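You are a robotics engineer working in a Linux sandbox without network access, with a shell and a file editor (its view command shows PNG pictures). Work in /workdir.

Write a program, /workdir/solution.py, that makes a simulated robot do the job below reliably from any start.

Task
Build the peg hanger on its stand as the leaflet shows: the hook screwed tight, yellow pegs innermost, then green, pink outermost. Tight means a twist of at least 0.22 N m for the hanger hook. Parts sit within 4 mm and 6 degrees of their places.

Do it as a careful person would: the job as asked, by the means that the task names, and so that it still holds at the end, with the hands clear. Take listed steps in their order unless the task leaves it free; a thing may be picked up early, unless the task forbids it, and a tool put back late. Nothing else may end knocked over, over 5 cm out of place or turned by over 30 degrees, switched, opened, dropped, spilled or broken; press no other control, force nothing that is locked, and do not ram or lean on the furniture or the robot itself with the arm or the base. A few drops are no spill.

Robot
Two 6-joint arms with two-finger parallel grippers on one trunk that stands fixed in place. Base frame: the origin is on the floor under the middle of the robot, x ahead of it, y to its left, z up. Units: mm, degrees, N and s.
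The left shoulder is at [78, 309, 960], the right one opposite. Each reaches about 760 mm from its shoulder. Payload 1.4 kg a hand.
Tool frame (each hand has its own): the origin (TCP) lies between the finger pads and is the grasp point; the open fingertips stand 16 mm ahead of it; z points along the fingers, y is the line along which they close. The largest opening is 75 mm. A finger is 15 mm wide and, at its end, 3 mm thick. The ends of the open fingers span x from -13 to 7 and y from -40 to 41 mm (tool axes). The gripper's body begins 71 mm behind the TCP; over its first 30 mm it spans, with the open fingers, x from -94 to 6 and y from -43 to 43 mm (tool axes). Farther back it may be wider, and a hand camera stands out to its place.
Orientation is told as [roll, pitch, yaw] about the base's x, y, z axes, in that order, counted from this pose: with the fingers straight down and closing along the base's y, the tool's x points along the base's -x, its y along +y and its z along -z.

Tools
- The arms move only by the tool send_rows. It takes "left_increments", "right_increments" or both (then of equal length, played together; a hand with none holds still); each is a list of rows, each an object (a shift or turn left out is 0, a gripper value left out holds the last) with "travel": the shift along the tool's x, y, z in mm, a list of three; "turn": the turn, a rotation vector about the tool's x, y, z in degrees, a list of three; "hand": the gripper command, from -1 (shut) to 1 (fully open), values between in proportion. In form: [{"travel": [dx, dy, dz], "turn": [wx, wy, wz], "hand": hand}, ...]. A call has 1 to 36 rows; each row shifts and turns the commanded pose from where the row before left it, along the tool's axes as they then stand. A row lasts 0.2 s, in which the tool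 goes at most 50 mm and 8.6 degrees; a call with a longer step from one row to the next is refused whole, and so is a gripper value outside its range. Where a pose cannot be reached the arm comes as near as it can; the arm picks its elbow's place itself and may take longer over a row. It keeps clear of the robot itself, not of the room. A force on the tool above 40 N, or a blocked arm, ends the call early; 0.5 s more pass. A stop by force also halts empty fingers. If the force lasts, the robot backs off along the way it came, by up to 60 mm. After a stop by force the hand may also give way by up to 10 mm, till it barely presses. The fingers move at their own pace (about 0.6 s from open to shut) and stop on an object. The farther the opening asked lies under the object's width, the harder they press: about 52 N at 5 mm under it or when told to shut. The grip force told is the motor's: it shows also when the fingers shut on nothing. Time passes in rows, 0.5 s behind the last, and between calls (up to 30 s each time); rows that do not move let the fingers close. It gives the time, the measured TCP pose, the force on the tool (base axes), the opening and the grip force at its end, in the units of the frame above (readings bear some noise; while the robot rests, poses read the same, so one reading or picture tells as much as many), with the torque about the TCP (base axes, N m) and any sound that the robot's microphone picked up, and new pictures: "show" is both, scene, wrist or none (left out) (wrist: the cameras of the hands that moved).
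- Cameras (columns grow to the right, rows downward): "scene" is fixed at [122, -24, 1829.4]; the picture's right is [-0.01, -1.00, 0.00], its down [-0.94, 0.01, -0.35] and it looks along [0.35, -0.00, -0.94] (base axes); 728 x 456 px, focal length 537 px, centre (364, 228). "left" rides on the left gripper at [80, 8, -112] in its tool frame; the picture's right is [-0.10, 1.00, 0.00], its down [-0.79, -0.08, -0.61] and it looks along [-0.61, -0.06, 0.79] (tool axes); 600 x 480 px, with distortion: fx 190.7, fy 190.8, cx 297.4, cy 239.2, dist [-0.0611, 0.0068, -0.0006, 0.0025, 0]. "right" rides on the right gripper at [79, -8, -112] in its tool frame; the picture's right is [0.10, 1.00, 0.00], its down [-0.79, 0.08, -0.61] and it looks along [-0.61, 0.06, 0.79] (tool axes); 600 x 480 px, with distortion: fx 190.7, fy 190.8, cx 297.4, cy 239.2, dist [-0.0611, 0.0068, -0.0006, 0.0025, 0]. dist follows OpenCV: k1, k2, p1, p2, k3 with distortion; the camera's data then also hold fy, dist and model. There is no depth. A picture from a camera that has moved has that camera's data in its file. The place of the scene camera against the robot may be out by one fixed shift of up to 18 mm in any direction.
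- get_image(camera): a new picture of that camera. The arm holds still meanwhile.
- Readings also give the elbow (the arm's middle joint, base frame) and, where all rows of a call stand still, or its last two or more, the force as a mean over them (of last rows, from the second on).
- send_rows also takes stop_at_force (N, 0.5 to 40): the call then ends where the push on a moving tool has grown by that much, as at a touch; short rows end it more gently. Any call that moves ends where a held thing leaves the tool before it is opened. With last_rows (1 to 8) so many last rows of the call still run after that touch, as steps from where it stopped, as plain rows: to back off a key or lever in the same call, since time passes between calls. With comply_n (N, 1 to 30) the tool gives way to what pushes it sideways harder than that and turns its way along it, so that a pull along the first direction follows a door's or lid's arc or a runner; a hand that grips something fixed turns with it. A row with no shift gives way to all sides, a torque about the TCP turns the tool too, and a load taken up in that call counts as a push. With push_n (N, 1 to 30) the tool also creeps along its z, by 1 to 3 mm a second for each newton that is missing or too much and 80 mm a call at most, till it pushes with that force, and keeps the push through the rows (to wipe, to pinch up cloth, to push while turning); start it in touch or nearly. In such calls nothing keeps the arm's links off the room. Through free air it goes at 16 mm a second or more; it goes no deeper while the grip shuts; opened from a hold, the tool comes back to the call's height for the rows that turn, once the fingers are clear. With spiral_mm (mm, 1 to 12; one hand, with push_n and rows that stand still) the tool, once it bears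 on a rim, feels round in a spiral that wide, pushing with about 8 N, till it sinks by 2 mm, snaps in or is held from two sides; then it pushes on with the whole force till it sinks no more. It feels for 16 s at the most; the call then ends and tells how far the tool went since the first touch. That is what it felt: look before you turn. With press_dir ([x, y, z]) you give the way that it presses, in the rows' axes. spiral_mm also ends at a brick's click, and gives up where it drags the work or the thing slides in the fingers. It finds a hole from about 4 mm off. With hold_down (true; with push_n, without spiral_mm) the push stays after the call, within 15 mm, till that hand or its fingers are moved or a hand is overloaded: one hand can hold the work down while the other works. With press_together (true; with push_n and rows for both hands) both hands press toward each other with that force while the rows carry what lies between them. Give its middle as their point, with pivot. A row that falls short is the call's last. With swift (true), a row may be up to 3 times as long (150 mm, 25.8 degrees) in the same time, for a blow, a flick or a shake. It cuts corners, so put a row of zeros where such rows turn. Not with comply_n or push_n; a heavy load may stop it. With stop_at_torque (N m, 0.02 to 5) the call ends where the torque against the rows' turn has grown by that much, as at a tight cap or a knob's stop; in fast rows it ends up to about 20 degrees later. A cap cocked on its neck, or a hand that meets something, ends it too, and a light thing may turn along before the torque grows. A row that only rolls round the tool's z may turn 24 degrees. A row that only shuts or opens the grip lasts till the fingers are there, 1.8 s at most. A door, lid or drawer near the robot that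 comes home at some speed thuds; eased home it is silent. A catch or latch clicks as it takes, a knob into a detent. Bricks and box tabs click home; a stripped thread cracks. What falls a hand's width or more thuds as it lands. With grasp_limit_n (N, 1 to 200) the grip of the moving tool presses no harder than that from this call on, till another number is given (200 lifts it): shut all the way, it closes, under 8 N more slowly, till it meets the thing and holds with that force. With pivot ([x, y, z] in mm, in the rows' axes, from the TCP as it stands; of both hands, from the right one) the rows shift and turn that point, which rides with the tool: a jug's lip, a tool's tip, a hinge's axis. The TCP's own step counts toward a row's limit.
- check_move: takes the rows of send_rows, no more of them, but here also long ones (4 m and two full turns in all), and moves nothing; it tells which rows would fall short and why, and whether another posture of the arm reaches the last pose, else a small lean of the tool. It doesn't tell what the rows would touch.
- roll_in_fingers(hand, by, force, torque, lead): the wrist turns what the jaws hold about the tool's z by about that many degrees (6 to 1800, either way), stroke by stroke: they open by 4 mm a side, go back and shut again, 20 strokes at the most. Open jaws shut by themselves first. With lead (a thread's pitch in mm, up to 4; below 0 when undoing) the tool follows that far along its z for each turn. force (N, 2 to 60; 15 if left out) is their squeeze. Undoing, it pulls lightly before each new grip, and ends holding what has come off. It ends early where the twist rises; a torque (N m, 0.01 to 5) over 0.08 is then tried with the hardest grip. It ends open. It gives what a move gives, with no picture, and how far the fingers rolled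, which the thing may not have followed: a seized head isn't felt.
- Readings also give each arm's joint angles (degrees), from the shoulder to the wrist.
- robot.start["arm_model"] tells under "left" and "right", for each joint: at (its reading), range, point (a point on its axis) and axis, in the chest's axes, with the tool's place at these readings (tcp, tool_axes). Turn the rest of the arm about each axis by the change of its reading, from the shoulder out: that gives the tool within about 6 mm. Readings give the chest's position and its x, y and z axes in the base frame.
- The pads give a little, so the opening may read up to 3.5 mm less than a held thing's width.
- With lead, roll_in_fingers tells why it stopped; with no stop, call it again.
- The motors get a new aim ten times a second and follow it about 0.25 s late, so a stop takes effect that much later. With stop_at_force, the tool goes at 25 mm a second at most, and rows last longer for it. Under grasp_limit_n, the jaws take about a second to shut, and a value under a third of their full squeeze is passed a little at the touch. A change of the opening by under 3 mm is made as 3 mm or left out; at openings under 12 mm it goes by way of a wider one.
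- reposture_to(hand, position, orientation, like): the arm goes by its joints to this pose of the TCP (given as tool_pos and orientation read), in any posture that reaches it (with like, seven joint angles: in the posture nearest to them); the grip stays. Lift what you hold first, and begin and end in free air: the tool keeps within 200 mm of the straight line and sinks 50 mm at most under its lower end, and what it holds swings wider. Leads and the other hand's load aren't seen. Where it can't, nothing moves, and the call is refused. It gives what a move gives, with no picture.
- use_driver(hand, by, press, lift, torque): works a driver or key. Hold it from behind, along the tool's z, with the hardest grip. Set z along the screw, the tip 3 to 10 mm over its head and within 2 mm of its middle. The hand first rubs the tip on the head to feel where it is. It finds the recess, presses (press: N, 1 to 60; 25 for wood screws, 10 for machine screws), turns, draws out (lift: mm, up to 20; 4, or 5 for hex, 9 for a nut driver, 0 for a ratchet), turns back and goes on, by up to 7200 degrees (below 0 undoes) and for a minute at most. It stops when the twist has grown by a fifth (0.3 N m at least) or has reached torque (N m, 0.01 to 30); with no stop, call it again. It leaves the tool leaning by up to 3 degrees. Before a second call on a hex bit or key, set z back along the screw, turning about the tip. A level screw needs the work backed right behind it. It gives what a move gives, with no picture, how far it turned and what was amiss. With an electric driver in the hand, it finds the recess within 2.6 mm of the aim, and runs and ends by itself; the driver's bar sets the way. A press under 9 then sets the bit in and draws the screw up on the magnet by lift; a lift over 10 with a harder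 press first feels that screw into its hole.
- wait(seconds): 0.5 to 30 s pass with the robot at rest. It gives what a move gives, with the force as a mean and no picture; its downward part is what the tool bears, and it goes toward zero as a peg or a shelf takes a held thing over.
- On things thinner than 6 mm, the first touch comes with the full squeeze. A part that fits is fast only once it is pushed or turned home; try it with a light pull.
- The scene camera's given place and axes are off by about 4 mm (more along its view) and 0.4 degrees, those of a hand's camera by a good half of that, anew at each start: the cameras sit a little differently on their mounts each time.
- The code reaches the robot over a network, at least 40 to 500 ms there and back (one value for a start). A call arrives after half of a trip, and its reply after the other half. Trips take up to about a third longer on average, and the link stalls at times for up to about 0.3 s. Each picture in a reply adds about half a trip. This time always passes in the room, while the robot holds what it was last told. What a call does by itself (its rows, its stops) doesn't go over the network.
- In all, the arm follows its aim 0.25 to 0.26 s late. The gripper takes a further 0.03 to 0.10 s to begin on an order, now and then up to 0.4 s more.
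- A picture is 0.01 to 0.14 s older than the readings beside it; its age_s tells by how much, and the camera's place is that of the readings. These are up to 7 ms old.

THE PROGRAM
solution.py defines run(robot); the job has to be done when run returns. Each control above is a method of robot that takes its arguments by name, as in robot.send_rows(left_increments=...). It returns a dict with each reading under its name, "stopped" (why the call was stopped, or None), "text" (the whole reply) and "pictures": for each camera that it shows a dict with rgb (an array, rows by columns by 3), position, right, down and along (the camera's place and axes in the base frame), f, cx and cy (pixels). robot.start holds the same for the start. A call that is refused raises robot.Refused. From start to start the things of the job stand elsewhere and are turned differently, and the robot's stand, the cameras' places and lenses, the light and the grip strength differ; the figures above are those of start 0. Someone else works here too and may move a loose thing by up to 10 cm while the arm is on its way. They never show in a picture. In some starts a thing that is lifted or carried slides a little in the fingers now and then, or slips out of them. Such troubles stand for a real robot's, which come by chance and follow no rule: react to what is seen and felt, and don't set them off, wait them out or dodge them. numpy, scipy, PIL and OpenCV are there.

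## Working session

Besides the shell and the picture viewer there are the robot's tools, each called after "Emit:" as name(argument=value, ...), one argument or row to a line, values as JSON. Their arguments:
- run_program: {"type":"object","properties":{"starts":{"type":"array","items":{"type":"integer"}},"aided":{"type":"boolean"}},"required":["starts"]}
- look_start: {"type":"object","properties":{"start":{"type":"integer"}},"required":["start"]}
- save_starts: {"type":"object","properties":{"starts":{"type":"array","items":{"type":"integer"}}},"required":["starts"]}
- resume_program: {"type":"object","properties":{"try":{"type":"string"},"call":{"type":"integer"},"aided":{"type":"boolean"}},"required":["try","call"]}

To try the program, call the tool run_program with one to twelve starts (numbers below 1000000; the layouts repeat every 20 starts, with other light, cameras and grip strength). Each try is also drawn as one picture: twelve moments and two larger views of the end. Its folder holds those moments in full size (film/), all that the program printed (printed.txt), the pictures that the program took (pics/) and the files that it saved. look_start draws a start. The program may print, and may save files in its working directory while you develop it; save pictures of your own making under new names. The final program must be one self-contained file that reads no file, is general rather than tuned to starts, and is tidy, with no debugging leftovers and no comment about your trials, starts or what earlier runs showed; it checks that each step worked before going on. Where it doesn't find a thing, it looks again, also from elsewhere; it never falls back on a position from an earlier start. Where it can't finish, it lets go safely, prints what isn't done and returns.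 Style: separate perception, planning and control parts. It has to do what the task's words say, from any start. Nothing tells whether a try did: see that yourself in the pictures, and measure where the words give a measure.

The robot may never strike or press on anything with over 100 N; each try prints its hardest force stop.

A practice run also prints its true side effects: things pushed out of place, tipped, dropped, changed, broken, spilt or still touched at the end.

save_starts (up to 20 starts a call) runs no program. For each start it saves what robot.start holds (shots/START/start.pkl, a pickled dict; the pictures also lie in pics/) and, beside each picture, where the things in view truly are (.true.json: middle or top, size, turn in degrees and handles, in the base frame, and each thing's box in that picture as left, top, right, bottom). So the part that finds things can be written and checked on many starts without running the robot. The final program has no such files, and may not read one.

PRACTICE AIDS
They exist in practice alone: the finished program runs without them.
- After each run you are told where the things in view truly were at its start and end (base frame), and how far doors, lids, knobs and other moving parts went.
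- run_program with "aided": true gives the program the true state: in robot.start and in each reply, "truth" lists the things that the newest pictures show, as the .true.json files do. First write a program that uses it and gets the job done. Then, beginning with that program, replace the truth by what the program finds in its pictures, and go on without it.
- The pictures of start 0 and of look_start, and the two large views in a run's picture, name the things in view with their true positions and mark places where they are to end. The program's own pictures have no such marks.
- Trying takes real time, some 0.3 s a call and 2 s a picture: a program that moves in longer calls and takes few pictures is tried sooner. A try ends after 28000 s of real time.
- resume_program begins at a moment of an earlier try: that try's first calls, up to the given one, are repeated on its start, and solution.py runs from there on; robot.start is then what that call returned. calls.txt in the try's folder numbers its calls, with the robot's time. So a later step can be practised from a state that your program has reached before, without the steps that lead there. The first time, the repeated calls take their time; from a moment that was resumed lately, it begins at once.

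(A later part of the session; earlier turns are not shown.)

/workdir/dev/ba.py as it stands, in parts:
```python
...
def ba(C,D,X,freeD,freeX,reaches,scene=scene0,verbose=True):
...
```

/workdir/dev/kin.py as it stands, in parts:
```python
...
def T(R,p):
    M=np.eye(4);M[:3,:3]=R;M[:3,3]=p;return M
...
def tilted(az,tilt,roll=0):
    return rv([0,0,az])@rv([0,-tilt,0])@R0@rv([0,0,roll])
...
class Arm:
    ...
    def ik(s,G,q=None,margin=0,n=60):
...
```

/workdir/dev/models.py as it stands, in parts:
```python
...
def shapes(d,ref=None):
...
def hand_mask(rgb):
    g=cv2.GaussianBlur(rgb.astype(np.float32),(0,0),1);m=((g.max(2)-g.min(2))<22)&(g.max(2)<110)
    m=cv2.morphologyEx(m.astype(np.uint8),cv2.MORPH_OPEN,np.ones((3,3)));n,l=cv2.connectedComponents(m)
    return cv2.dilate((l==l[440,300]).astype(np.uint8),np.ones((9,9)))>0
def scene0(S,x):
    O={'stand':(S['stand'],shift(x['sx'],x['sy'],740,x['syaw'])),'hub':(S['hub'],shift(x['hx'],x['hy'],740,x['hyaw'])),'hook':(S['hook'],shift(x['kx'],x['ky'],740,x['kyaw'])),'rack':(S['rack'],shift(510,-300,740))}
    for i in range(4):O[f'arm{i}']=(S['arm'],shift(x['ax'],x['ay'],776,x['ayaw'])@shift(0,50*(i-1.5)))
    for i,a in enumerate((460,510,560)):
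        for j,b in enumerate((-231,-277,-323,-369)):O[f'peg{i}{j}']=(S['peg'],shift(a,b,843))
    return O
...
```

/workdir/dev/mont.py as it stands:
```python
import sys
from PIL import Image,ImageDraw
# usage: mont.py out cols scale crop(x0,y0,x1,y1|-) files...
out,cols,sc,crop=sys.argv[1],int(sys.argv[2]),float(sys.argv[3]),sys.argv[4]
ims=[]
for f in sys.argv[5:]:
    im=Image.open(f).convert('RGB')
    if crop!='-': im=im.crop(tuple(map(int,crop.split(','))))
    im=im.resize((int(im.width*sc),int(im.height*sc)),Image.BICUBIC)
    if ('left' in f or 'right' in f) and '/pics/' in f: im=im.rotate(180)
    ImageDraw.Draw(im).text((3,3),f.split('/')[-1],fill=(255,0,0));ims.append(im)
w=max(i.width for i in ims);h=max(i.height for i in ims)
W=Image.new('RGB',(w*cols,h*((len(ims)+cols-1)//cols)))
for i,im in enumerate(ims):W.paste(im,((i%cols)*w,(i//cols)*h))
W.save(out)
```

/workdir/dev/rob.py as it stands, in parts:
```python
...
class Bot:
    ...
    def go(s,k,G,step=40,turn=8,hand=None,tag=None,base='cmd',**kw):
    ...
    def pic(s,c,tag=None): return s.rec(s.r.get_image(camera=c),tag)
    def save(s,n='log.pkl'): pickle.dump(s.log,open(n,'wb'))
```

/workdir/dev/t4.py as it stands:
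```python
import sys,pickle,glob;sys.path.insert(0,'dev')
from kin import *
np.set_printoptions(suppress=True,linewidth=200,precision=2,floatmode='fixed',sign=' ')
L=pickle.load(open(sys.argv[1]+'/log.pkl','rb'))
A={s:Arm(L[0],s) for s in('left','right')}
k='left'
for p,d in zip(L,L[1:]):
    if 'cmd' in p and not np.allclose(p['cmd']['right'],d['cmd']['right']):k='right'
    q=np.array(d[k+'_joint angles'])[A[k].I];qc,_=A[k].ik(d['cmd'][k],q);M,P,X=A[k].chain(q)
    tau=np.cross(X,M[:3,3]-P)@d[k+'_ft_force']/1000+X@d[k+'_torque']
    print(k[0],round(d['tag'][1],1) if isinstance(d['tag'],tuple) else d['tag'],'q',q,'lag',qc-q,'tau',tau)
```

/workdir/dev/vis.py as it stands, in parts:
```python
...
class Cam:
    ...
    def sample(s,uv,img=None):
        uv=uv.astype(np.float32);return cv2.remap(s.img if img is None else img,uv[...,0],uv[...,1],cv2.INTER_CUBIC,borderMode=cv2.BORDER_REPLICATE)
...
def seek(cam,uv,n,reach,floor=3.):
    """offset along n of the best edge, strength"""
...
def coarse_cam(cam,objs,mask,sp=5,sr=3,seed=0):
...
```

Emit:
run_program(
  starts=[0],
)

```text
start 0: the program ran to its end; ended at 75 s after 86 calls; force stops 0; side effects: none; picture: runs/004_start0/film.png
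truly, at the start (base frame, mm): hanger hub middle [551.0, 158.0, 765.0], turned -94.0 degrees; hanger arm middle [414.0, 295.0, 761.0], turned -74.0 degrees; hanger arm middle [462.0, 308.0, 761.0], turned -74.0 degrees; hanger arm middle [510.0, 322.0, 761.0], turned -74.0 degrees; hanger arm middle [558.0, 336.0, 761.0], turned -74.0 degrees; hanging peg middle [510.0, -369.0, 797.0], turned -90.0 degrees; hanging peg middle [460.0, -231.0, 797.0], turned -90.0 degrees; hanging peg middle [460.0, -369.0, 797.0], turned -90.0 degrees; hanging peg middle [560.0, -369.0, 797.0], turned -90.0 degrees; hanging peg middle [460.0, -323.0, 797.0], turned -90.0 degrees; hanging peg middle [510.0, -277.0, 797.0], turned -90.0 degrees; hanging peg middle [560.0, -231.0, 797.0], turned -90.0 degrees; hanging peg middle [510.0, -231.0, 797.0], turned -90.0 degrees; hanging peg middle [560.0, -277.0, 797.0], turned -90.0 degrees; hanging peg middle [560.0, -323.0, 797.0], turned -90.0 degrees; hanging peg middle [460.0, -277.0, 797.0], turned -90.0 degrees
truly, at the end (base frame, mm): hanger hub middle [551.0, 158.0, 765.0], turned -94.0 degrees; hanger arm middle [414.0, 295.0, 761.0], turned -74.0 degrees; hanger arm middle [462.0, 308.0, 761.0], turned -74.0 degrees; hanger arm middle [510.0, 322.0, 761.0], turned -74.0 degrees; hanger arm middle [558.0, 336.0, 761.0], turned -74.0 degrees; hanging peg middle [510.0, -369.0, 797.0], turned -90.0 degrees; hanging peg middle [460.0, -231.0, 797.0], turned -90.0 degrees; hanging peg middle [460.0, -369.0, 797.0], turned -90.0 degrees; hanging peg middle [560.0, -369.0, 797.0], turned -90.0 degrees; hanging peg middle [460.0, -323.0, 797.0], turned -90.0 degrees; hanging peg middle [510.0, -277.0, 797.0], turned -90.0 degrees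; hanging peg middle [560.0, -231.0, 797.0], turned -90.0 degrees; hanging peg middle [510.0, -231.0, 797.0], turned -90.0 degrees; hanging peg middle [560.0, -277.0, 797.0], turned -90.0 degrees; hanging peg middle [560.0, -323.0, 797.0], turned -90.0 degrees; hanging peg middle [460.0, -277.0, 797.0], turned -90.0 degrees
5 pos [ 491.5 -254.4  967.5] err [ 3.2 -0.5  5.6] [ 0.4 -1.2  0.3] F [2.2, 0.1, 1.5] Tq [0.0, 0.01, 0.04] w 75.0 0.0 q [  5.2  23.5  79.6  53.5  84.  -14.3] None
('st', -0.5999999999999999) right t 65.3 pos [ 489.7 -253.5  965.9] err [ 4.1 -0.9  8.1] [ 0.6 -1.7  0.4] F [2.8, -0.4, 1.5] Tq [0.03, 0.02, 0.04] w 75.0 0.1 q [  5.3  23.5  79.8  53.7  84.  -14. ] None
('st', -0.2999999999999999) right t 66.1 pos [ 484.9 -251.1  958.7] err [2.1 0.2 4.8] [ 0.4 -1.1  0.3] F [-5.0, -1.5, -1.3] Tq [0.03, -0.09, 0.06] w 75.0 0.0 q [  5.8  24.   80.5  54.1  84.5 -13.6] None
('st', 1.1102230246251565e-16) right t 66.8 pos [ 482.8 -250.7  956.3] err [ 2.8 -0.7  6.3] [ 0.5 -1.4  0.3] F [-2.5, -1.3, -0.2] Tq [0.05, -0.03, 0.1] w 75.0 0.0 q [  6.   24.   80.8  54.2  84.8 -13.3] None
('st', 1.1102230246251565e-16) right t 67.6 pos [ 482.3 -250.5  956. ] err [ 2.3 -0.5  6. ] [ 0.4 -1.3  0.4] F [-0.5, -0.3, 0.4] Tq [0.04, -0.03, 0.05] w 75.0 0.2 q [  6.1  24.1  80.8  54.3  84.9 -13.3] None
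('st', 1.1102230246251565e-16) right t 68.3 pos [ 482.3 -250.5  955.9] err [ 2.3 -0.5  5.9] [ 0.4 -1.3  0.4] F [-1.5, -1.0, 0.3] Tq [0.02, -0.03, 0.03] w 75.0 0.1 q [  6.1  24.1  80.8  54.3  84.9 -13.3] None
('st', 2.0) right t 69.1 pos [ 465.9 -242.3  932.5] err [5.7 0.  7. ] [ 0.9 -1.7  0.6] F [1.0, -0.4, 1.0] Tq [0.02, -0.02, 0.06] w 75.0 0.1 q [  7.9  26.4  82.1  56.4  86.5 -11.7] None
('st', -2.0) right t 70.2 pos [ 497.4 -260.1  966.6] err [ -0.6  -1.  -10.4] [-0.6  1.8 -0.6] F [4.5, -0.2, 1.1] Tq [0.0, 0.07, -0.02] w 75.0 0.0 q [  4.4  24.5  78.4  53.4  84.  -14.5] None
('st', 0.0) right t 71.0 pos [ 486.8 -251.9  958.2] err [ 6.8 -1.9  8.2] [ 0.4 -1.8  0.3] F [-2.0, -0.5, -0.5] Tq [0.08, -0.06, 0.07] w 75.0 0.0 q [  5.8  24.6  79.7  54.4  84.9 -13.5] None
('st', 1.0) right t 71.8 pos [ 475.8 -247.1  943.8] err [ 5.5 -1.1  6.4] [ 0.6 -1.5  0.6] F [1.1, 0.8, 1.3] Tq [-0.01, 0.0, 0.06] w 75.0 0.0 q [  6.9  25.5  81.1  55.4  85.7 -12.7] None
('st', -1.0) right t 72.5 pos [ 484.7 -255.5  949.7] err [ -4.5  -1.1 -13.5] [-0.4  2.5 -0.3] F [1.9, 0.6, -0.9] Tq [-0.03, 0.08, -0.06] w 75.0 0.2 q [  5.3  25.3  80.4  54.3  84.6 -13.7] None
('st', 0.0) right t 73.3 pos [ 481.9 -252.6  948.2] err [ 1.9 -2.6 -1.8] [ 0.2 -0.2 -0.1] F [3.5, -0.5, 1.0] Tq [0.02, 0.03, 0.03] w 75.0 0.1 q [  5.8  25.2  80.8  54.4  85.  -13.3] None
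None right t 74.8 pos [ 354.8 -347.7  998. ] err [ 4.8  2.3 -2. ] [ 0.4 -0.3  0.8] F [3.5, -0.8, 1.8] Tq [-0.01, -0.06, 0.01] w 75.0 0.1 q [-9.   6.1 93.2 70.6 87.9 -9.5] None
```

```bash
cd /workdir; python3 dev/t4.py $(ls -d runs/*|tail -1) | cut -c1-175
```

```text
l None q [28.70 39.80 60.80 44.70 86.20 -4.60] lag [ 0.25  1.15 -0.87 -0.43  0.34 -0.36] tau [-0.09 -0.69 -0.79 -0.43 -0.05  0.03]
l rep q [28.70 40.20 60.40 44.70 86.10 -4.60] lag [ 0.25  0.75 -0.47 -0.43  0.44 -0.36] tau [-0.17  0.57  1.03  0.83  0.05  0.03]
l 0.3 q [29.10 40.20 60.40 44.60 86.50 -4.50] lag [ 0.15  1.05 -0.17 -0.03  0.34 -0.16] tau [-0.00  0.06  0.45  0.43 -0.01 -0.02]
l 0.6 q [29.20 40.40 60.80 44.50 86.50 -4.60] lag [ 0.35  1.15 -0.27  0.37  0.64  0.24] tau [-0.05 -0.77 -0.61 -0.26  0.00 -0.02]
l 0.9 q [29.60 40.60 61.00 44.70 87.00 -4.30] lag [ 0.25  1.25 -0.17  0.47  0.44  0.24] tau [-0.12 -0.90 -0.73 -0.31  0.02 -0.08]
l 1.2 q [29.90 41.40 61.00 45.20 87.30 -3.90] lag [ 0.25  0.75  0.13  0.27  0.44  0.14] tau [-0.26 -0.55 -0.37 -0.10  0.06 -0.02]
l 1.5 q [30.30 41.70 61.40 45.30 87.70 -3.70] lag [ 0.15  0.75  0.03  0.47  0.34  0.24] tau [-0.32  0.75  1.49  1.18  0.04 -0.02]
l 1.8 q [30.60 41.70 62.20 45.30 87.80 -3.30] lag [ 0.15  1.05 -0.47  0.77  0.54  0.14] tau [ 0.25 -0.26  0.50  0.67 -0.10  0.02]
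l 2.1 q [30.80 42.10 62.10 46.00 88.00 -3.20] lag [ 0.25  0.95 -0.07  0.37  0.64  0.34] tau [-0.57 -0.68 -0.37 -0.01  0.12 -0.08]
l 2.4 q [31.20 42.50 62.10 46.20 88.40 -2.90] lag [ 0.15  0.85  0.23  0.47  0.54  0.34] tau [ 0.02 -0.14  0.35  0.44 -0.00 -0.02]
l 2.1 q [31.10 42.60 62.00 46.40 88.30 -2.90] lag [-0.05  0.45  0.03 -0.03  0.34  0.04] tau [ 0.19  0.34  1.00  0.86 -0.09 -0.04]
l 1.8 q [30.90 42.60 61.80 46.40 88.30 -3.00] lag [-0.15  0.15 -0.07 -0.33  0.04 -0.16] tau [ 0.32  0.59  1.35  1.14 -0.13  0.05]
l 1.5 q [30.60 42.60 61.80 46.20 88.20 -3.10] lag [-0.15 -0.15 -0.37 -0.43 -0.16 -0.36] tau [ 0.04  0.50  0.91  0.70 -0.03  0.07]
l 1.2 q [30.30 42.60 61.60 45.60 88.00 -3.60] lag [-0.15 -0.45 -0.47 -0.13 -0.26 -0.16] tau [ 0.12  0.68  0.79  0.49 -0.01  0.04]
l 0.9 q [30.10 42.50 61.00 45.60 87.90 -3.90] lag [-0.25 -0.65 -0.17 -0.43 -0.46 -0.16] tau [-0.14 -0.45 -0.60 -0.38  0.11 -0.04]
l 0.6 q [29.70 42.60 60.40 45.60 87.40 -4.30] lag [-0.15 -1.05  0.13 -0.73 -0.26 -0.06] tau [ 0.07  1.12  1.97  1.54 -0.01  0.03]
l 0.3 q [29.50 42.30 60.50 44.70 87.20 -4.50] lag [-0.25 -1.05 -0.27 -0.13 -0.36 -0.16] tau [ 0.14  0.68  1.33  1.05 -0.00  0.05]
l -0.0 q [29.10 41.90 59.80 44.30 86.90 -4.80] lag [-0.15 -0.95  0.13 -0.03 -0.36 -0.16] tau [ 0.40 -0.63 -1.59 -1.37 -0.07  0.02]
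l -0.3 q [28.90 41.80 59.50 44.40 86.90 -5.00] lag [-0.25 -1.15  0.13 -0.43 -0.66 -0.26] tau [-0.28 -0.03 -0.92 -0.97  0.10  0.04]
l -0.6 q [28.60 41.60 59.40 44.00 86.60 -5.20] lag [-0.25 -1.25 -0.07 -0.33 -0.66 -0.36] tau [ 0.63  0.69  0.37  0.04 -0.14  0.08]
l -0.9 q [28.40 41.60 59.20 44.00 86.30 -5.30] lag [-0.35 -1.55 -0.17 -0.63 -0.66 -0.56] tau [ 0.19  0.95  1.13  0.71 -0.02  0.08]
l -1.2 q [28.00 41.40 58.50 43.90 86.00 -5.70] lag [-0.25 -1.65  0.23 -0.83 -0.66 -0.46] tau [ 0.23  0.63  0.45  0.17 -0.04  0.05]
l -1.5 q [27.70 41.00 58.40 43.80 85.60 -6.10] lag [-0.25 -1.55  0.03 -1.03 -0.56 -0.36] tau [ 0.03  0.14 -0.34 -0.44  0.03  0.03]
l -1.8 q [27.30 40.30 58.30 42.90 85.30 -6.20] lag [-0.15 -1.15 -0.17 -0.43 -0.56 -0.56] tau [ 0.59 -0.33 -0.40 -0.25 -0.13  0.09]
l -2.1 q [27.10 39.60 58.30 42.10 85.00 -6.40] lag [-0.25 -0.75 -0.47  0.07 -0.56 -0.66] tau [-0.07 -0.34 -1.62 -1.55  0.05 -0.01]
l -2.4 q [26.70 39.50 58.00 42.20 84.60 -7.20] lag [-0.15 -0.95 -0.47 -0.33 -0.46 -0.16] tau [-0.30  0.18 -0.09 -0.17  0.13  0.04]
l -2.1 q [26.90 39.60 58.00 42.20 84.70 -7.10] lag [-0.05 -0.75 -0.17 -0.03 -0.26  0.04] tau [ 0.52  1.26  2.10  1.60 -0.14  0.03]
l -1.8 q [27.00 39.50 58.10 42.20 84.90 -7.10] lag [ 0.15 -0.35  0.03  0.27 -0.17  0.34] tau [-0.05  0.83  0.72  0.32 -0.03  0.03]
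l -1.5 q [27.30 39.60 58.80 42.80 84.90 -6.60] lag [ 0.15 -0.15 -0.37 -0.03  0.14  0.14] tau [-0.05  1.04  1.95  1.54  0.01 -0.08]
l -1.2 q [27.50 39.50 58.60 43.00 84.90 -6.60] lag [ 0.25  0.25  0.14  0.06  0.44  0.44] tau [ 0.04 -0.11 -0.53 -0.51 -0.04 -0.01]
l -0.9 q [27.70 39.50 59.40 42.90 85.00 -6.20] lag [ 0.35  0.55 -0.37  0.47  0.64  0.34] tau [ 0.10 -1.22 -1.41 -0.87 -0.07 -0.03]
l -0.6 q [28.20 39.60 59.40 43.20 85.40 -5.90] lag [ 0.15  0.75 -0.07  0.47  0.54  0.34] tau [-0.13 -0.49 -0.27 -0.01  0.01 -0.03]
l -0.3 q [28.50 39.60 60.00 43.30 85.60 -5.60] lag [ 0.15  1.05 -0.37  0.67  0.64  0.34] tau [-0.32 -0.03  0.10  0.11  0.02 -0.04]
l 0.0 q [28.80 40.00 60.10 43.60 86.10 -5.40] lag [ 0.15  0.95 -0.17  0.67  0.44  0.44] tau [ 0.27  0.62  1.35  1.10 -0.10 -0.02]
l 0.0 q [28.80 40.00 60.10 43.60 86.10 -5.40] lag [ 0.15  0.95 -0.17  0.67  0.44  0.44] tau [ 0.21 -0.22  0.30  0.42 -0.10 -0.00]
l 0.0 q [28.80 40.00 60.10 43.60 86.10 -5.40] lag [ 0.15  0.95 -0.17  0.67  0.44  0.44] tau [ 0.15  0.07  0.41  0.39 -0.07  0.01]
l 2.0 q [30.70 42.10 61.70 45.80 87.90 -3.30] lag [ 0.25  0.85  0.23  0.47  0.64  0.34] tau [ 0.00  0.58  1.22  0.97 -0.04 -0.06]
l -2.0 q [26.90 40.30 58.10 43.30 85.00 -6.50] lag [ 0.05 -1.35 -0.17 -1.03 -0.46 -0.46] tau [-0.15  1.34  1.74  1.18  0.10  0.03]
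l 0.0 q [28.70 40.20 60.30 43.70 85.90 -5.40] lag [ 0.25  0.75 -0.37  0.57  0.64  0.44] tau [ 0.36  0.54  1.32  1.08 -0.16  0.02]
l 1.0 q [29.80 40.90 60.60 44.80 87.10 -4.20] lag [ 0.15  1.05  0.33  0.47  0.44  0.24] tau [-0.13 -0.71 -1.16 -0.86  0.02 -0.08]
l -1.0 q [28.20 40.80 59.90 43.90 86.00 -5.70] lag [-0.25 -0.85 -0.97 -0.63 -0.46 -0.26] tau [ 0.18 -0.36 -1.24 -1.11 -0.10  0.00]
l 0.0 q [28.80 40.90 60.70 43.60 86.20 -5.10] lag [ 0.15  0.05 -0.77  0.67  0.34  0.14] tau [-0.26  0.36  0.97  0.83  0.07 -0.06]
l None q [-9.30  6.20 92.60 71.20 87.90 -9.20] lag [-0.05 -0.86  0.97  0.03  0.49 -0.00] tau [ 0.05 -0.41 -1.41 -1.04 -0.06  0.05]
r None q [  6.20  23.80  82.20  55.10  85.70 -13.20] lag [ 0.10  1.08 -1.39 -0.26 -0.34  0.30] tau [-0.47 -0.00 -0.13 -0.07  0.27 -0.06]
r rep q [  6.30  24.10  81.60  55.10  85.70 -13.20] lag [-0.00  0.78 -0.79 -0.26 -0.34  0.30] tau [ 0.00  0.85  1.74  1.17  0.02  0.05]
r 0.3 q [  6.50  24.30  81.60  55.00  85.80 -13.10] lag [ 0.10  0.88 -0.49  0.14 -0.14  0.50] tau [-0.19 -0.44 -0.27  0.03  0.05 -0.02]
r 0.6 q [  6.60  25.10  81.60  55.20  85.80 -12.60] lag [ 0.30  0.37 -0.18  0.24  0.16  0.30] tau [-0.11  0.11  0.82  0.73  0.04 -0.05]
r 0.9 q [  7.10  25.10  81.60  55.20  86.00 -12.60] lag [ 0.10  0.68  0.11  0.54  0.26  0.60] tau [ 0.08 -0.18 -0.03  0.09 -0.09  0.01]
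r 1.2 q [  7.20  25.50  81.70  55.60  86.00 -12.20] lag [ 0.30  0.58  0.31  0.44  0.56  0.50] tau [-0.17 -0.03 -0.09 -0.08  0.03 -0.06]
r 1.5 q [  7.60  25.70  82.00  55.80  86.40 -11.80] lag [ 0.20  0.68  0.31  0.54  0.46  0.40] tau [ 0.07 -0.82 -0.69 -0.18 -0.04 -0.05]
r 1.8 q [  7.90  26.10  82.40  56.10  86.70 -11.50] lag [ 0.20  0.58  0.21  0.54  0.46  0.40] tau [ 0.09 -0.52 -0.68 -0.33 -0.07 -0.03]
r 2.1 q [  8.10  26.30  82.50  56.40  86.90 -11.10] lag [ 0.30  0.68  0.41  0.54  0.56  0.30] tau [-0.08 -0.40 -0.40 -0.16  0.01 -0.08]
r 2.4 q [  8.40  26.60  83.00  56.70  87.10 -10.80] lag [ 0.30  0.68  0.21  0.54  0.66  0.30] tau [ 0.09 -0.21  0.08  0.18 -0.06 -0.01]
r 2.1 q [  8.30  26.60  83.00  56.70  87.10 -10.90] lag [ 0.10  0.37 -0.08  0.24  0.36  0.10] tau [-0.18 -0.15  0.03  0.12  0.04  0.00]
r 1.8 q [  8.10  26.60  83.00  56.70  87.00 -10.90] lag [-0.00  0.07 -0.39 -0.06  0.16 -0.20] tau [ 0.16  0.21  0.34  0.22 -0.09  0.04]
r 1.5 q [  8.00  26.60  82.70  56.70  86.90 -11.10] lag [-0.20 -0.22 -0.39 -0.36 -0.04 -0.30] tau [-0.05  0.07 -0.02 -0.07  0.06  0.06]
r 1.2 q [  7.70  26.60  82.50  56.40  86.90 -11.20] lag [-0.20 -0.52 -0.49 -0.36 -0.34 -0.50] tau [ 0.32  0.69  0.78  0.35 -0.14  0.08]
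r 0.9 q [  7.60  26.60  82.20  56.20  86.90 -11.50] lag [-0.40 -0.82 -0.49 -0.46 -0.64 -0.50] tau [-0.28  0.66  1.01  0.61  0.15  0.01]
r 0.6 q [  7.20  26.50  82.10  55.90  86.40 -12.00] lag [-0.30 -1.02 -0.69 -0.46 -0.44 -0.30] tau [ 0.52  0.34  0.22 -0.00 -0.19  0.07]
r 0.3 q [  6.80  26.10  81.60  55.50  86.20 -12.30] lag [-0.20 -0.92 -0.49 -0.36 -0.54 -0.30] tau [ 0.32  0.84  0.90  0.35 -0.09  0.07]
r -0.0 q [  6.50  26.00  81.50  55.30  85.80 -12.60] lag [-0.20 -1.12 -0.69 -0.46 -0.44 -0.30] tau [ 0.32  0.62  0.59  0.20 -0.12  0.05]
r -0.3 q [  6.10  25.50  81.20  54.90  85.50 -13.00] lag [-0.10 -0.92 -0.69 -0.36 -0.44 -0.20] tau [ 0.02  0.22  0.02 -0.10  0.00  0.02]
r -0.6 q [  5.90  25.30  80.60  54.70  85.20 -13.20] lag [-0.20 -1.02 -0.39 -0.46 -0.44 -0.30] tau [-0.47  0.51  0.11 -0.18  0.17 -0.02]
r -0.9 q [  5.80  24.90  80.10  54.20  85.10 -13.30] lag [-0.40 -0.92 -0.19 -0.26 -0.64 -0.50] tau [ 0.17 -0.12 -0.56 -0.45 -0.07  0.03]
r -1.2 q [  5.30  24.80  79.90  54.20  84.60 -13.70] lag [-0.20 -1.12 -0.29 -0.56 -0.44 -0.40] tau [ 0.04 -0.13 -1.14 -1.00 -0.03  0.03]
r -1.5 q [  5.10  24.50  79.50  53.90  84.60 -14.10] lag [-0.30 -1.12 -0.19 -0.56 -0.74 -0.30] tau [ 0.44  0.57  0.98  0.62 -0.10  0.09]
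r -1.8 q [  4.70  24.10  79.30  53.60  84.10 -14.30] lag [-0.20 -1.02 -0.29 -0.56 -0.54 -0.40] tau [ 0.04  0.76  0.84  0.36  0.02  0.05]
r -2.1 q [  4.40  23.60  79.10  53.30  83.60 -14.60] lag [-0.20 -0.82 -0.39 -0.56 -0.34 -0.40] tau [ 0.27 -0.31 -1.38 -1.15 -0.06  0.06]
r -2.4 q [  4.20  23.40  78.90  53.10  83.70 -14.90] lag [-0.30 -0.92 -0.49 -0.66 -0.74 -0.40] tau [ 0.19 -0.20 -0.77 -0.61 -0.06  0.05]
r -2.1 q [  4.20  23.40  78.90  52.90  83.70 -14.90] lag [-0.00 -0.62 -0.19 -0.16 -0.44 -0.10] tau [ 0.14 -0.02  0.02  0.02 -0.05  0.05]
r -1.8 q [  4.50  23.40  78.90  52.90  83.80 -14.70] lag [-0.00 -0.32  0.11  0.14 -0.24 -0.00] tau [-0.25 -0.53 -0.95 -0.62  0.09 -0.07]
r -1.5 q [  4.60  23.50  79.50  53.00  83.70 -14.80] lag [ 0.20 -0.13 -0.18  0.34  0.16  0.40] tau [ 0.22  0.44  0.78  0.46 -0.08  0.08]
r -1.2 q [  4.70  23.50  79.50  53.10  83.80 -14.30] lag [ 0.40  0.18  0.11  0.54  0.36  0.20] tau [ 0.15 -0.49 -1.02 -0.73 -0.06 -0.07]
r -0.9 q [  5.20  23.50  79.60  53.50  84.00 -14.30] lag [ 0.20  0.48  0.31  0.44  0.46  0.50] tau [-0.02 -0.59 -0.97 -0.60 -0.00 -0.07]
r -0.6 q [  5.30  23.50  79.80  53.70  84.00 -14.00] lag [ 0.40  0.78  0.41  0.54  0.76  0.50] tau [-0.26 -0.58 -1.09 -0.72  0.06 -0.08]
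r -0.3 q [  5.80  24.00  80.50  54.10  84.50 -13.60] lag [ 0.20  0.58  0.01  0.44  0.56  0.40] tau [-0.33  0.45  1.54  1.20  0.12 -0.04]
r 0.0 q [  6.00  24.00  80.80  54.20  84.80 -13.30] lag [ 0.30  0.88  0.01  0.64  0.56  0.40] tau [-0.33  0.05  0.67  0.60  0.09 -0.10]
r 0.0 q [  6.10  24.10  80.80  54.30  84.90 -13.30] lag [ 0.20  0.78  0.01  0.54  0.46  0.40] tau [-0.05 -0.19 -0.02  0.07 -0.01 -0.04]
r 0.0 q [  6.10  24.10  80.80  54.30  84.90 -13.30] lag [ 0.20  0.78  0.01  0.54  0.46  0.40] tau [-0.32 -0.15  0.27  0.34  0.11 -0.04]
r 2.0 q [  7.90  26.40  82.10  56.40  86.50 -11.70] lag [ 0.40  0.48  0.71  0.44  0.86  0.80] tau [-0.16 -0.44 -0.54 -0.27  0.06 -0.09]
r -2.0 q [  4.40  24.50  78.40  53.40  84.00 -14.50] lag [-0.10 -1.62  0.41 -0.56 -0.64 -0.40] tau [-0.29 -0.36 -1.32 -1.06  0.10 -0.05]
r 0.0 q [  5.80  24.60  79.70  54.40  84.90 -13.50] lag [ 0.50  0.28  1.11  0.44  0.46  0.60] tau [-0.05  0.14  0.58  0.45 -0.05 -0.03]
r 1.0 q [  6.90  25.50  81.10  55.40  85.70 -12.70] lag [ 0.40  0.38  0.71  0.44  0.66  0.80] tau [ 0.33 -0.54 -0.67 -0.33 -0.12 -0.04]
r -1.0 q [  5.30  25.30  80.40  54.30  84.60 -13.70] lag [-0.00 -1.42 -0.59 -0.46 -0.24 -0.20] tau [ 0.11  0.43 -0.14 -0.35 -0.02  0.05]
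r 0.0 q [  5.80  25.20  80.80  54.40  85.00 -13.30] lag [ 0.50 -0.32  0.01  0.44  0.36  0.40] tau [-0.35 -0.42 -1.13 -0.84  0.11 -0.09]
r None q [-9.00  6.10 93.20 70.60 87.90 -9.50] lag [-0.31 -0.78  0.38  0.64  0.49  0.33] tau [-0.06 -0.43 -1.32 -0.94  0.04 -0.05]
```

```bash
cd /workdir; cat > solution.py <<'E'
import sys,os
sys.path.insert(0,'/workdir/dev')
from rob import *
import rob
rob.Bot.show=lambda *a:None
def run(robot):
    b=Bot(robot);rng=np.random.default_rng(1)
    b.go('right',T(tilted(75,45),[500,-90,930]))
    b.go('left',T(tilted(0,20),[470,60,930]),show='wrist',tag='open');b.pic('right','side')
    for h in(.33,-.33,-1):
        b.go('left',b.cmd['left'],hand=h,show='wrist',tag='open');b.pic('right','side')
    b.go('left',T(tilted(-80,30),[490,70,930]));b.pic('right','front')
    b.go('left',b.cmd['left'],hand=1);b.pic('right','front')
    b.go('left',T(tilted(0,10),[350,350,1000]))
    for h in(.33,-.33,-1,1):
        b.go('right',b.cmd['right'],hand=h,show='wrist',tag='open')
    b.go('right',T(tilted(0,10),[350,-350,1000]))
    for k,sg in(('left',1),('right',-1)):
        n=0;P=[]
        while n<36:
            p=[rng.uniform(400,600),sg*rng.uniform(-60,330),rng.uniform(880,980) if k=='left' else rng.uniform(900,980)]
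            az=rng.uniform(-100,100);tl=rng.uniform(0,50);G=T(tilted(az,tl,rng.normal()*10),p)
            if G[2,3]+(G[:3,:3]@[80,0,-112])[2]<910:continue
            if abs(az-sg*-30*(sg*p[1]/200))>80:continue
            q,e=b.arm[k].ik(G,margin=5)
            if e<.5:P.append((az,G));n+=1
        for az,G in sorted(P,key=lambda t:t[0]):
            r=b.go(k,G,show='wrist',tag='cal')
            if r['stopped']:print(r['text'])
        b.go(k,T(tilted(0,10),[350,350*sg,1000]))
    b.save()
E
```

```text
(no output)
```

Emit:
run_program(
  starts=[20],
)

```text
start 20: the program ran to its end; ended at 153 s after 93 calls; force stops 0; side effects: none; picture: runs/005_start20/film.png
truly, at the start (base frame, mm): hanger hub middle [551.0, 158.0, 765.0], turned -94.0 degrees; hanger arm middle [414.0, 295.0, 761.0], turned -74.0 degrees; hanger arm middle [462.0, 308.0, 761.0], turned -74.0 degrees; hanger arm middle [510.0, 322.0, 761.0], turned -74.0 degrees; hanger arm middle [558.0, 336.0, 761.0], turned -74.0 degrees; hanging peg middle [510.0, -369.0, 797.0], turned -90.0 degrees; hanging peg middle [460.0, -231.0, 797.0], turned -90.0 degrees; hanging peg middle [460.0, -369.0, 797.0], turned -90.0 degrees; hanging peg middle [560.0, -369.0, 797.0], turned -90.0 degrees; hanging peg middle [460.0, -323.0, 797.0], turned -90.0 degrees; hanging peg middle [510.0, -277.0, 797.0], turned -90.0 degrees; hanging peg middle [560.0, -231.0, 797.0], turned -90.0 degrees; hanging peg middle [510.0, -231.0, 797.0], turned -90.0 degrees; hanging peg middle [560.0, -277.0, 797.0], turned -90.0 degrees; hanging peg middle [560.0, -323.0, 797.0], turned -90.0 degrees; hanging peg middle [460.0, -277.0, 797.0], turned -90.0 degrees
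truly, at the end (base frame, mm): hanger hub middle [551.0, 158.0, 765.0], turned -94.0 degrees; hanger arm middle [414.0, 295.0, 761.0], turned -74.0 degrees; hanger arm middle [462.0, 308.0, 761.0], turned -74.0 degrees; hanger arm middle [510.0, 322.0, 761.0], turned -74.0 degrees; hanger arm middle [558.0, 336.0, 761.0], turned -74.0 degrees; hanging peg middle [510.0, -369.0, 797.0], turned -90.0 degrees; hanging peg middle [460.0, -231.0, 797.0], turned -90.0 degrees; hanging peg middle [460.0, -369.0, 797.0], turned -90.0 degrees; hanging peg middle [560.0, -369.0, 797.0], turned -90.0 degrees; hanging peg middle [460.0, -323.0, 797.0], turned -90.0 degrees; hanging peg middle [510.0, -277.0, 797.0], turned -90.0 degrees; hanging peg middle [560.0, -231.0, 797.0], turned -90.0 degrees; hanging peg middle [510.0, -231.0, 797.0], turned -90.0 degrees; hanging peg middle [560.0, -277.0, 797.0], turned -90.0 degrees; hanging peg middle [560.0, -323.0, 797.0], turned -90.0 degrees; hanging peg middle [460.0, -277.0, 797.0], turned -90.0 degrees
```

```bash
cd /workdir; R=$(ls -d runs/*|tail -1); echo $R; ls $R/pics/*.png | head -22 | xargs -n1 basename | tr '\n' ' '
```

```text
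runs/005_start20
000_left.png 000_right.png 000_scene.png 002_left.png 004_right.png 005_left.png 006_right.png 007_left.png 008_right.png 009_left.png 010_right.png 013_right.png 015_right.png 017_right.png 019_right.png 020_right.png 021_right.png 024_left.png 025_left.png 026_left.png 028_left.png 029_left.png 
```

```bash
cd /workdir; P=runs/005_start20/pics; python3 dev/mont.py v/a.png 3 1 50,60,550,480 $P/004_right.png $P/010_right.png $P/013_right.png $P/002_left.png $P/007_left.png $P/009_left.png
```

```text
(no output)
```

View /workdir/v/a.png

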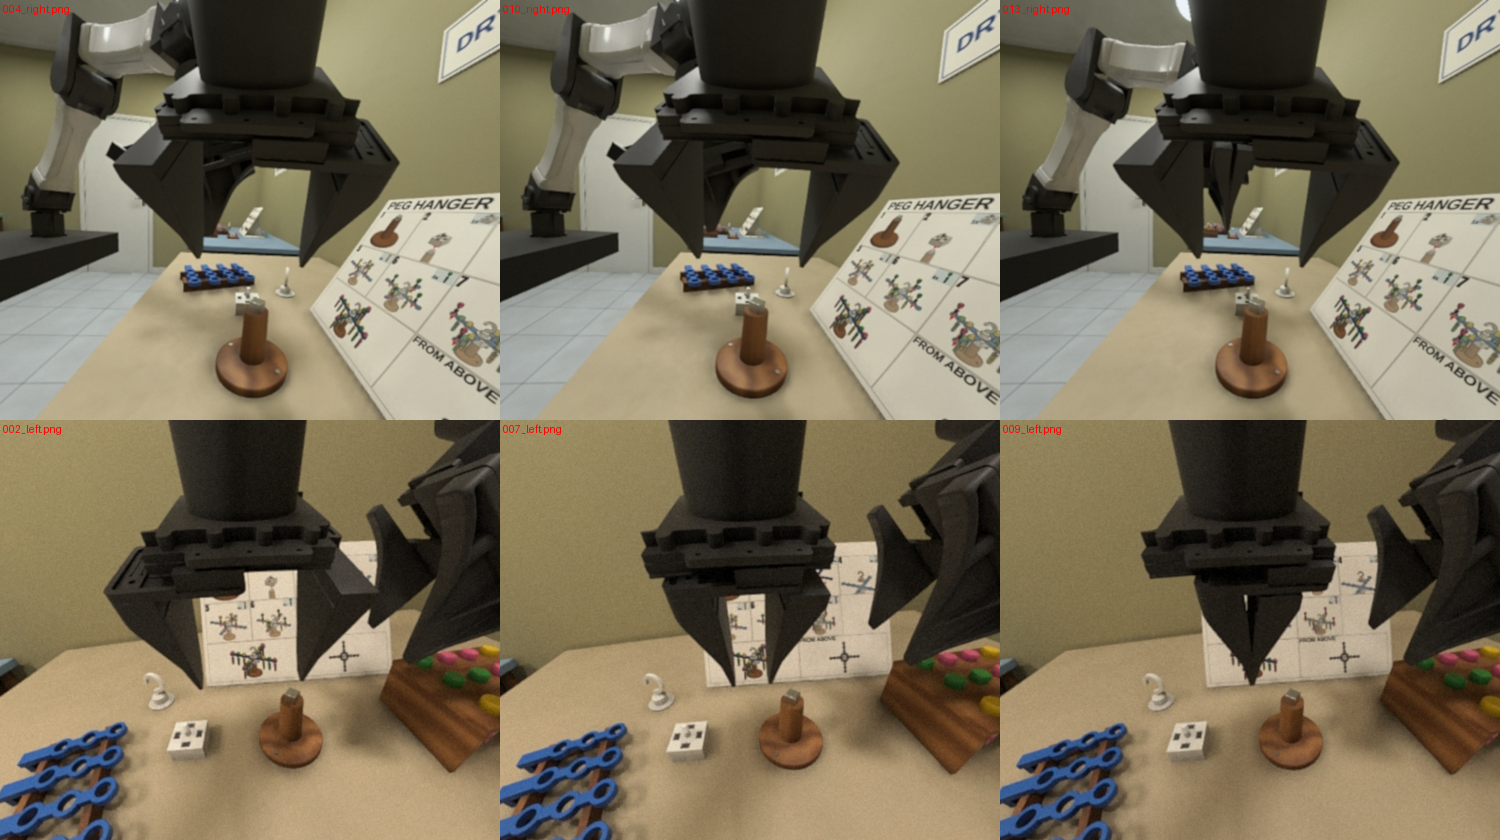

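```bash
cd /workdir; cat > dev/t5.py <<'E'
import sys,pickle;sys.path.insert(0,'dev')
from ba import *
L=pickle.load(open('runs/005_start20/log.pkl','rb'))
D,X,PP=pickle.load(open('dev/ba1.pkl','rb'))
C=[];S=shapes(D);O=scene0(S,X)
for n,d in enumerate(L[1:]):
    for k,p in (d['pictures'] or {}).items():
        c=Cam(p);c.k_=k;c.d={a:b for a,b in d.items() if a!='pictures'};c.n=n+1;c.mask=hand_mask(c.rgb);coarse_cam(c,O,c.mask);del c.ch;C.append(c)
ba(C,D,X,[],[],[4,3,2],verbose=False)
print(np.array([c.fit for c in C]));C=[c for c in C if c.fit>.6]
ba(C,D,X,[k for k in D if k not in('hub_w','arm_x0')],['sx','sy','syaw','kx','ky','kyaw','hx','hy','hyaw','ayaw','ax','ay'],[3,2,2,2,2],verbose=False)
print({k:round(float(v),2) for k,v in D.items()},{k:round(float(v),2) for k,v in X.items()})
pickle.dump((D,X,[(c.k_,c.n,c.d,c.read,c.pose,c.info,c.fit) for c in C]),open('dev/ba2.pkl','wb'))
E
time python3 dev/t5.py
```

```text
[0.85 0.8  0.83 0.8  0.83 0.8  0.83 0.8  0.8  0.79 0.81 0.82 0.81 0.8  0.78 0.86 0.81 0.82 0.88 0.81 0.87 0.85 0.79 0.82 0.87 0.89 0.83 0.84 0.86 0.81 0.83 0.89 0.82 0.81 0.81 0.85 0.86 0.87 0.89
 0.86 0.87 0.85 0.83 0.87 0.87 0.82 0.87 0.83 0.84 0.84 0.87 0.89 0.83 0.77 0.87 0.88 0.86 0.78 0.88 0.79 0.83 0.66 0.84 0.8  0.82 0.82 0.85 0.8  0.76 0.76 0.74 0.71 0.82 0.76 0.81 0.81 0.84 0.67
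 0.78 0.63 0.83 0.79 0.73 0.77 0.66 0.81]
{'base_r': 49.61, 'base_h': 11.22, 'post_r': 16.22, 'post_h': 85.11, 'ten_w': 15.73, 'ten_h': 98.36, 'hub_w': 52.0, 'hub_h': 27.75, 'stud_r': 4.67, 'stud_h': 51.66, 'sock_r': 17.45, 'sock_a': 8.23, 'sock_b': 12.46, 'arm_t': 9.13, 'bar_w': 19.66, 'ring_R': 14.93, 'ring_r': 9.24, 'ring0': -19.97, 'ring1': 20.14, 'ring2': 60.14, 'neck': 13.87, 'tong_x0': -74.42, 'tong_x1': -66.62, 'tong_w': 11.77, 'tong_z': -27.07, 'arm_x0': -75.0, 'peg_r': 11.14, 'peg_h': 13.31, 'rack_x': 149.77, 'rack_y': 209.25, 'rack_z': 89.98, 'rack_t': 7.97, 'rack_leg': 9.23, 'fl_r': 25.99, 'fl_h': 4.82, 'boss_r': 14.23, 'boss_h': 19.96, 'hook_R': 22.12, 'hook_r': 14.97, 'hook_z': 52.54, 'hook_t': 7.48} {'sx': 535.12, 'sy': 0.24, 'syaw': 45.15, 'hx': 551.04, 'hy': 158.12, 'hyaw': -94.19, 'kx': 668.11, 'ky': 238.15, 'kyaw': -111.25, 'ax': 485.79, 'ay': 315.75, 'ayaw': -74.19}
real	0m42.333s
user	1m1.827s
sys	0m1.087s
```

```bash
cd /workdir; cat > dev/t6.py <<'E'
import sys,pickle;sys.path.insert(0,'dev')
import vis,ba as B
from ba import *
def seek2(cam,uv,n,reach,floor=3.):
    off,st=vis.seek(cam,uv,n,reach,floor)
    s=np.arange(-2,2.01,.5);t=np.c_[n[:,1],-n[:,0]]
    base=(uv+off[:,None]*n)[:,None]+s[None,:,None]*n[:,None]
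    prof=sum(cam.sample(base+k*t[:,None],cam.lin) for k in(-.7,0,.7))/3
    g=np.linalg.norm(prof[:,2:]-prof[:,:-2],axis=2);s=s[1:-1];j=g[:,1:-1].argmax(1)+1;r=np.arange(len(uv));a,b,c=g[r,j-1],g[r,j],g[r,j+1]
    return off+s[j]+np.clip(.25*(a-c)/np.minimum(a-2*b+c,-1e-9),-.25,.25),st
B.seek=seek2
L=pickle.load(open('runs/005_start20/log.pkl','rb'))
for gam in(1,2.2):
    D,X,R=pickle.load(open('dev/ba2.pkl','rb'));C=[]
    for k,n,d,rd,ps,_,f in R:
        c=Cam(L[n]['pictures'][k]);c.pose=ps;c.mask=hand_mask(c.rgb);c.lin=(c.img/255)**gam;c.k_=k;c.n=n;c.d=d;C.append(c)
    ba(C,D,X,[k for k in D if k not in('arm_x0',)],['sx','sy','syaw','kx','ky','kyaw','hx','hy','hyaw','ayaw','ax','ay'],[2,2,2,2],verbose=False)
    print(gam,np.mean([c.fit for c in C]),{k:round(float(v),2) for k,v in D.items()},{k:round(float(v),2) for k,v in X.items()})
pickle.dump((D,X,[(c.k_,c.n,c.d,c.read,c.pose,c.info,c.fit) for c in C]),open('dev/ba3.pkl','wb'))
E
time python3 dev/t6.py
```

```text
1 0.820491080307541 {'base_r': 49.61, 'base_h': 11.23, 'post_r': 16.21, 'post_h': 85.11, 'ten_w': 15.75, 'ten_h': 98.36, 'hub_w': 52.14, 'hub_h': 27.73, 'stud_r': 4.66, 'stud_h': 51.63, 'sock_r': 17.47, 'sock_a': 8.24, 'sock_b': 12.5, 'arm_t': 9.12, 'bar_w': 19.66, 'ring_R': 14.93, 'ring_r': 9.24, 'ring0': -19.98, 'ring1': 20.14, 'ring2': 60.15, 'neck': 13.88, 'tong_x0': -74.41, 'tong_x1': -66.61, 'tong_w': 11.78, 'tong_z': -27.05, 'arm_x0': -75.0, 'peg_r': 11.08, 'peg_h': 13.19, 'rack_x': 149.78, 'rack_y': 209.11, 'rack_z': 89.97, 'rack_t': 7.95, 'rack_leg': 9.14, 'fl_r': 25.99, 'fl_h': 4.83, 'boss_r': 14.24, 'boss_h': 19.97, 'hook_R': 22.05, 'hook_r': 15.18, 'hook_z': 52.3, 'hook_t': 8.0} {'sx': 535.16, 'sy': 0.18, 'syaw': 45.22, 'hx': 551.13, 'hy': 158.12, 'hyaw': -94.19, 'kx': 668.18, 'ky': 238.16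, 'kyaw': -111.17, 'ax': 485.83, 'ay': 315.78, 'ayaw': -74.19}
2.2 0.8097848511056063 {'base_r': 49.47, 'base_h': 12.16, 'post_r': 16.35, 'post_h': 85.46, 'ten_w': 15.8, 'ten_h': 98.63, 'hub_w': 51.78, 'hub_h': 27.88, 'stud_r': 4.67, 'stud_h': 51.68, 'sock_r': 17.46, 'sock_a': 9.13, 'sock_b': 13.46, 'arm_t': 9.86, 'bar_w': 19.41, 'ring_R': 14.67, 'ring_r': 9.49, 'ring0': -19.75, 'ring1': 20.27, 'ring2': 60.42, 'neck': 13.43, 'tong_x0': -74.42, 'tong_x1': -66.51, 'tong_w': 12.25, 'tong_z': -27.74, 'arm_x0': -75.0, 'peg_r': 10.9, 'peg_h': 13.17, 'rack_x': 149.7, 'rack_y': 208.81, 'rack_z': 90.28, 'rack_t': 7.96, 'rack_leg': 9.11, 'fl_r': 25.79, 'fl_h': 4.96, 'boss_r': 14.28, 'boss_h': 20.23, 'hook_R': 21.88, 'hook_r': 15.2, 'hook_z': 52.37, 'hook_t': 7.87} {'sx': 534.97, 'sy': -0.79, 'syaw': 44.95, 'hx': 551.03, 'hy': 156.74, 'hyaw': -94.22, 'kx': 667.87, 'ky': 236.57, 'kyaw': -111.29, 'ax': 486.0, 'ay': 314.37, 'ayaw': -74.24}
real	0m44.009s
user	1m20.694s
sys	0m0.607s
```

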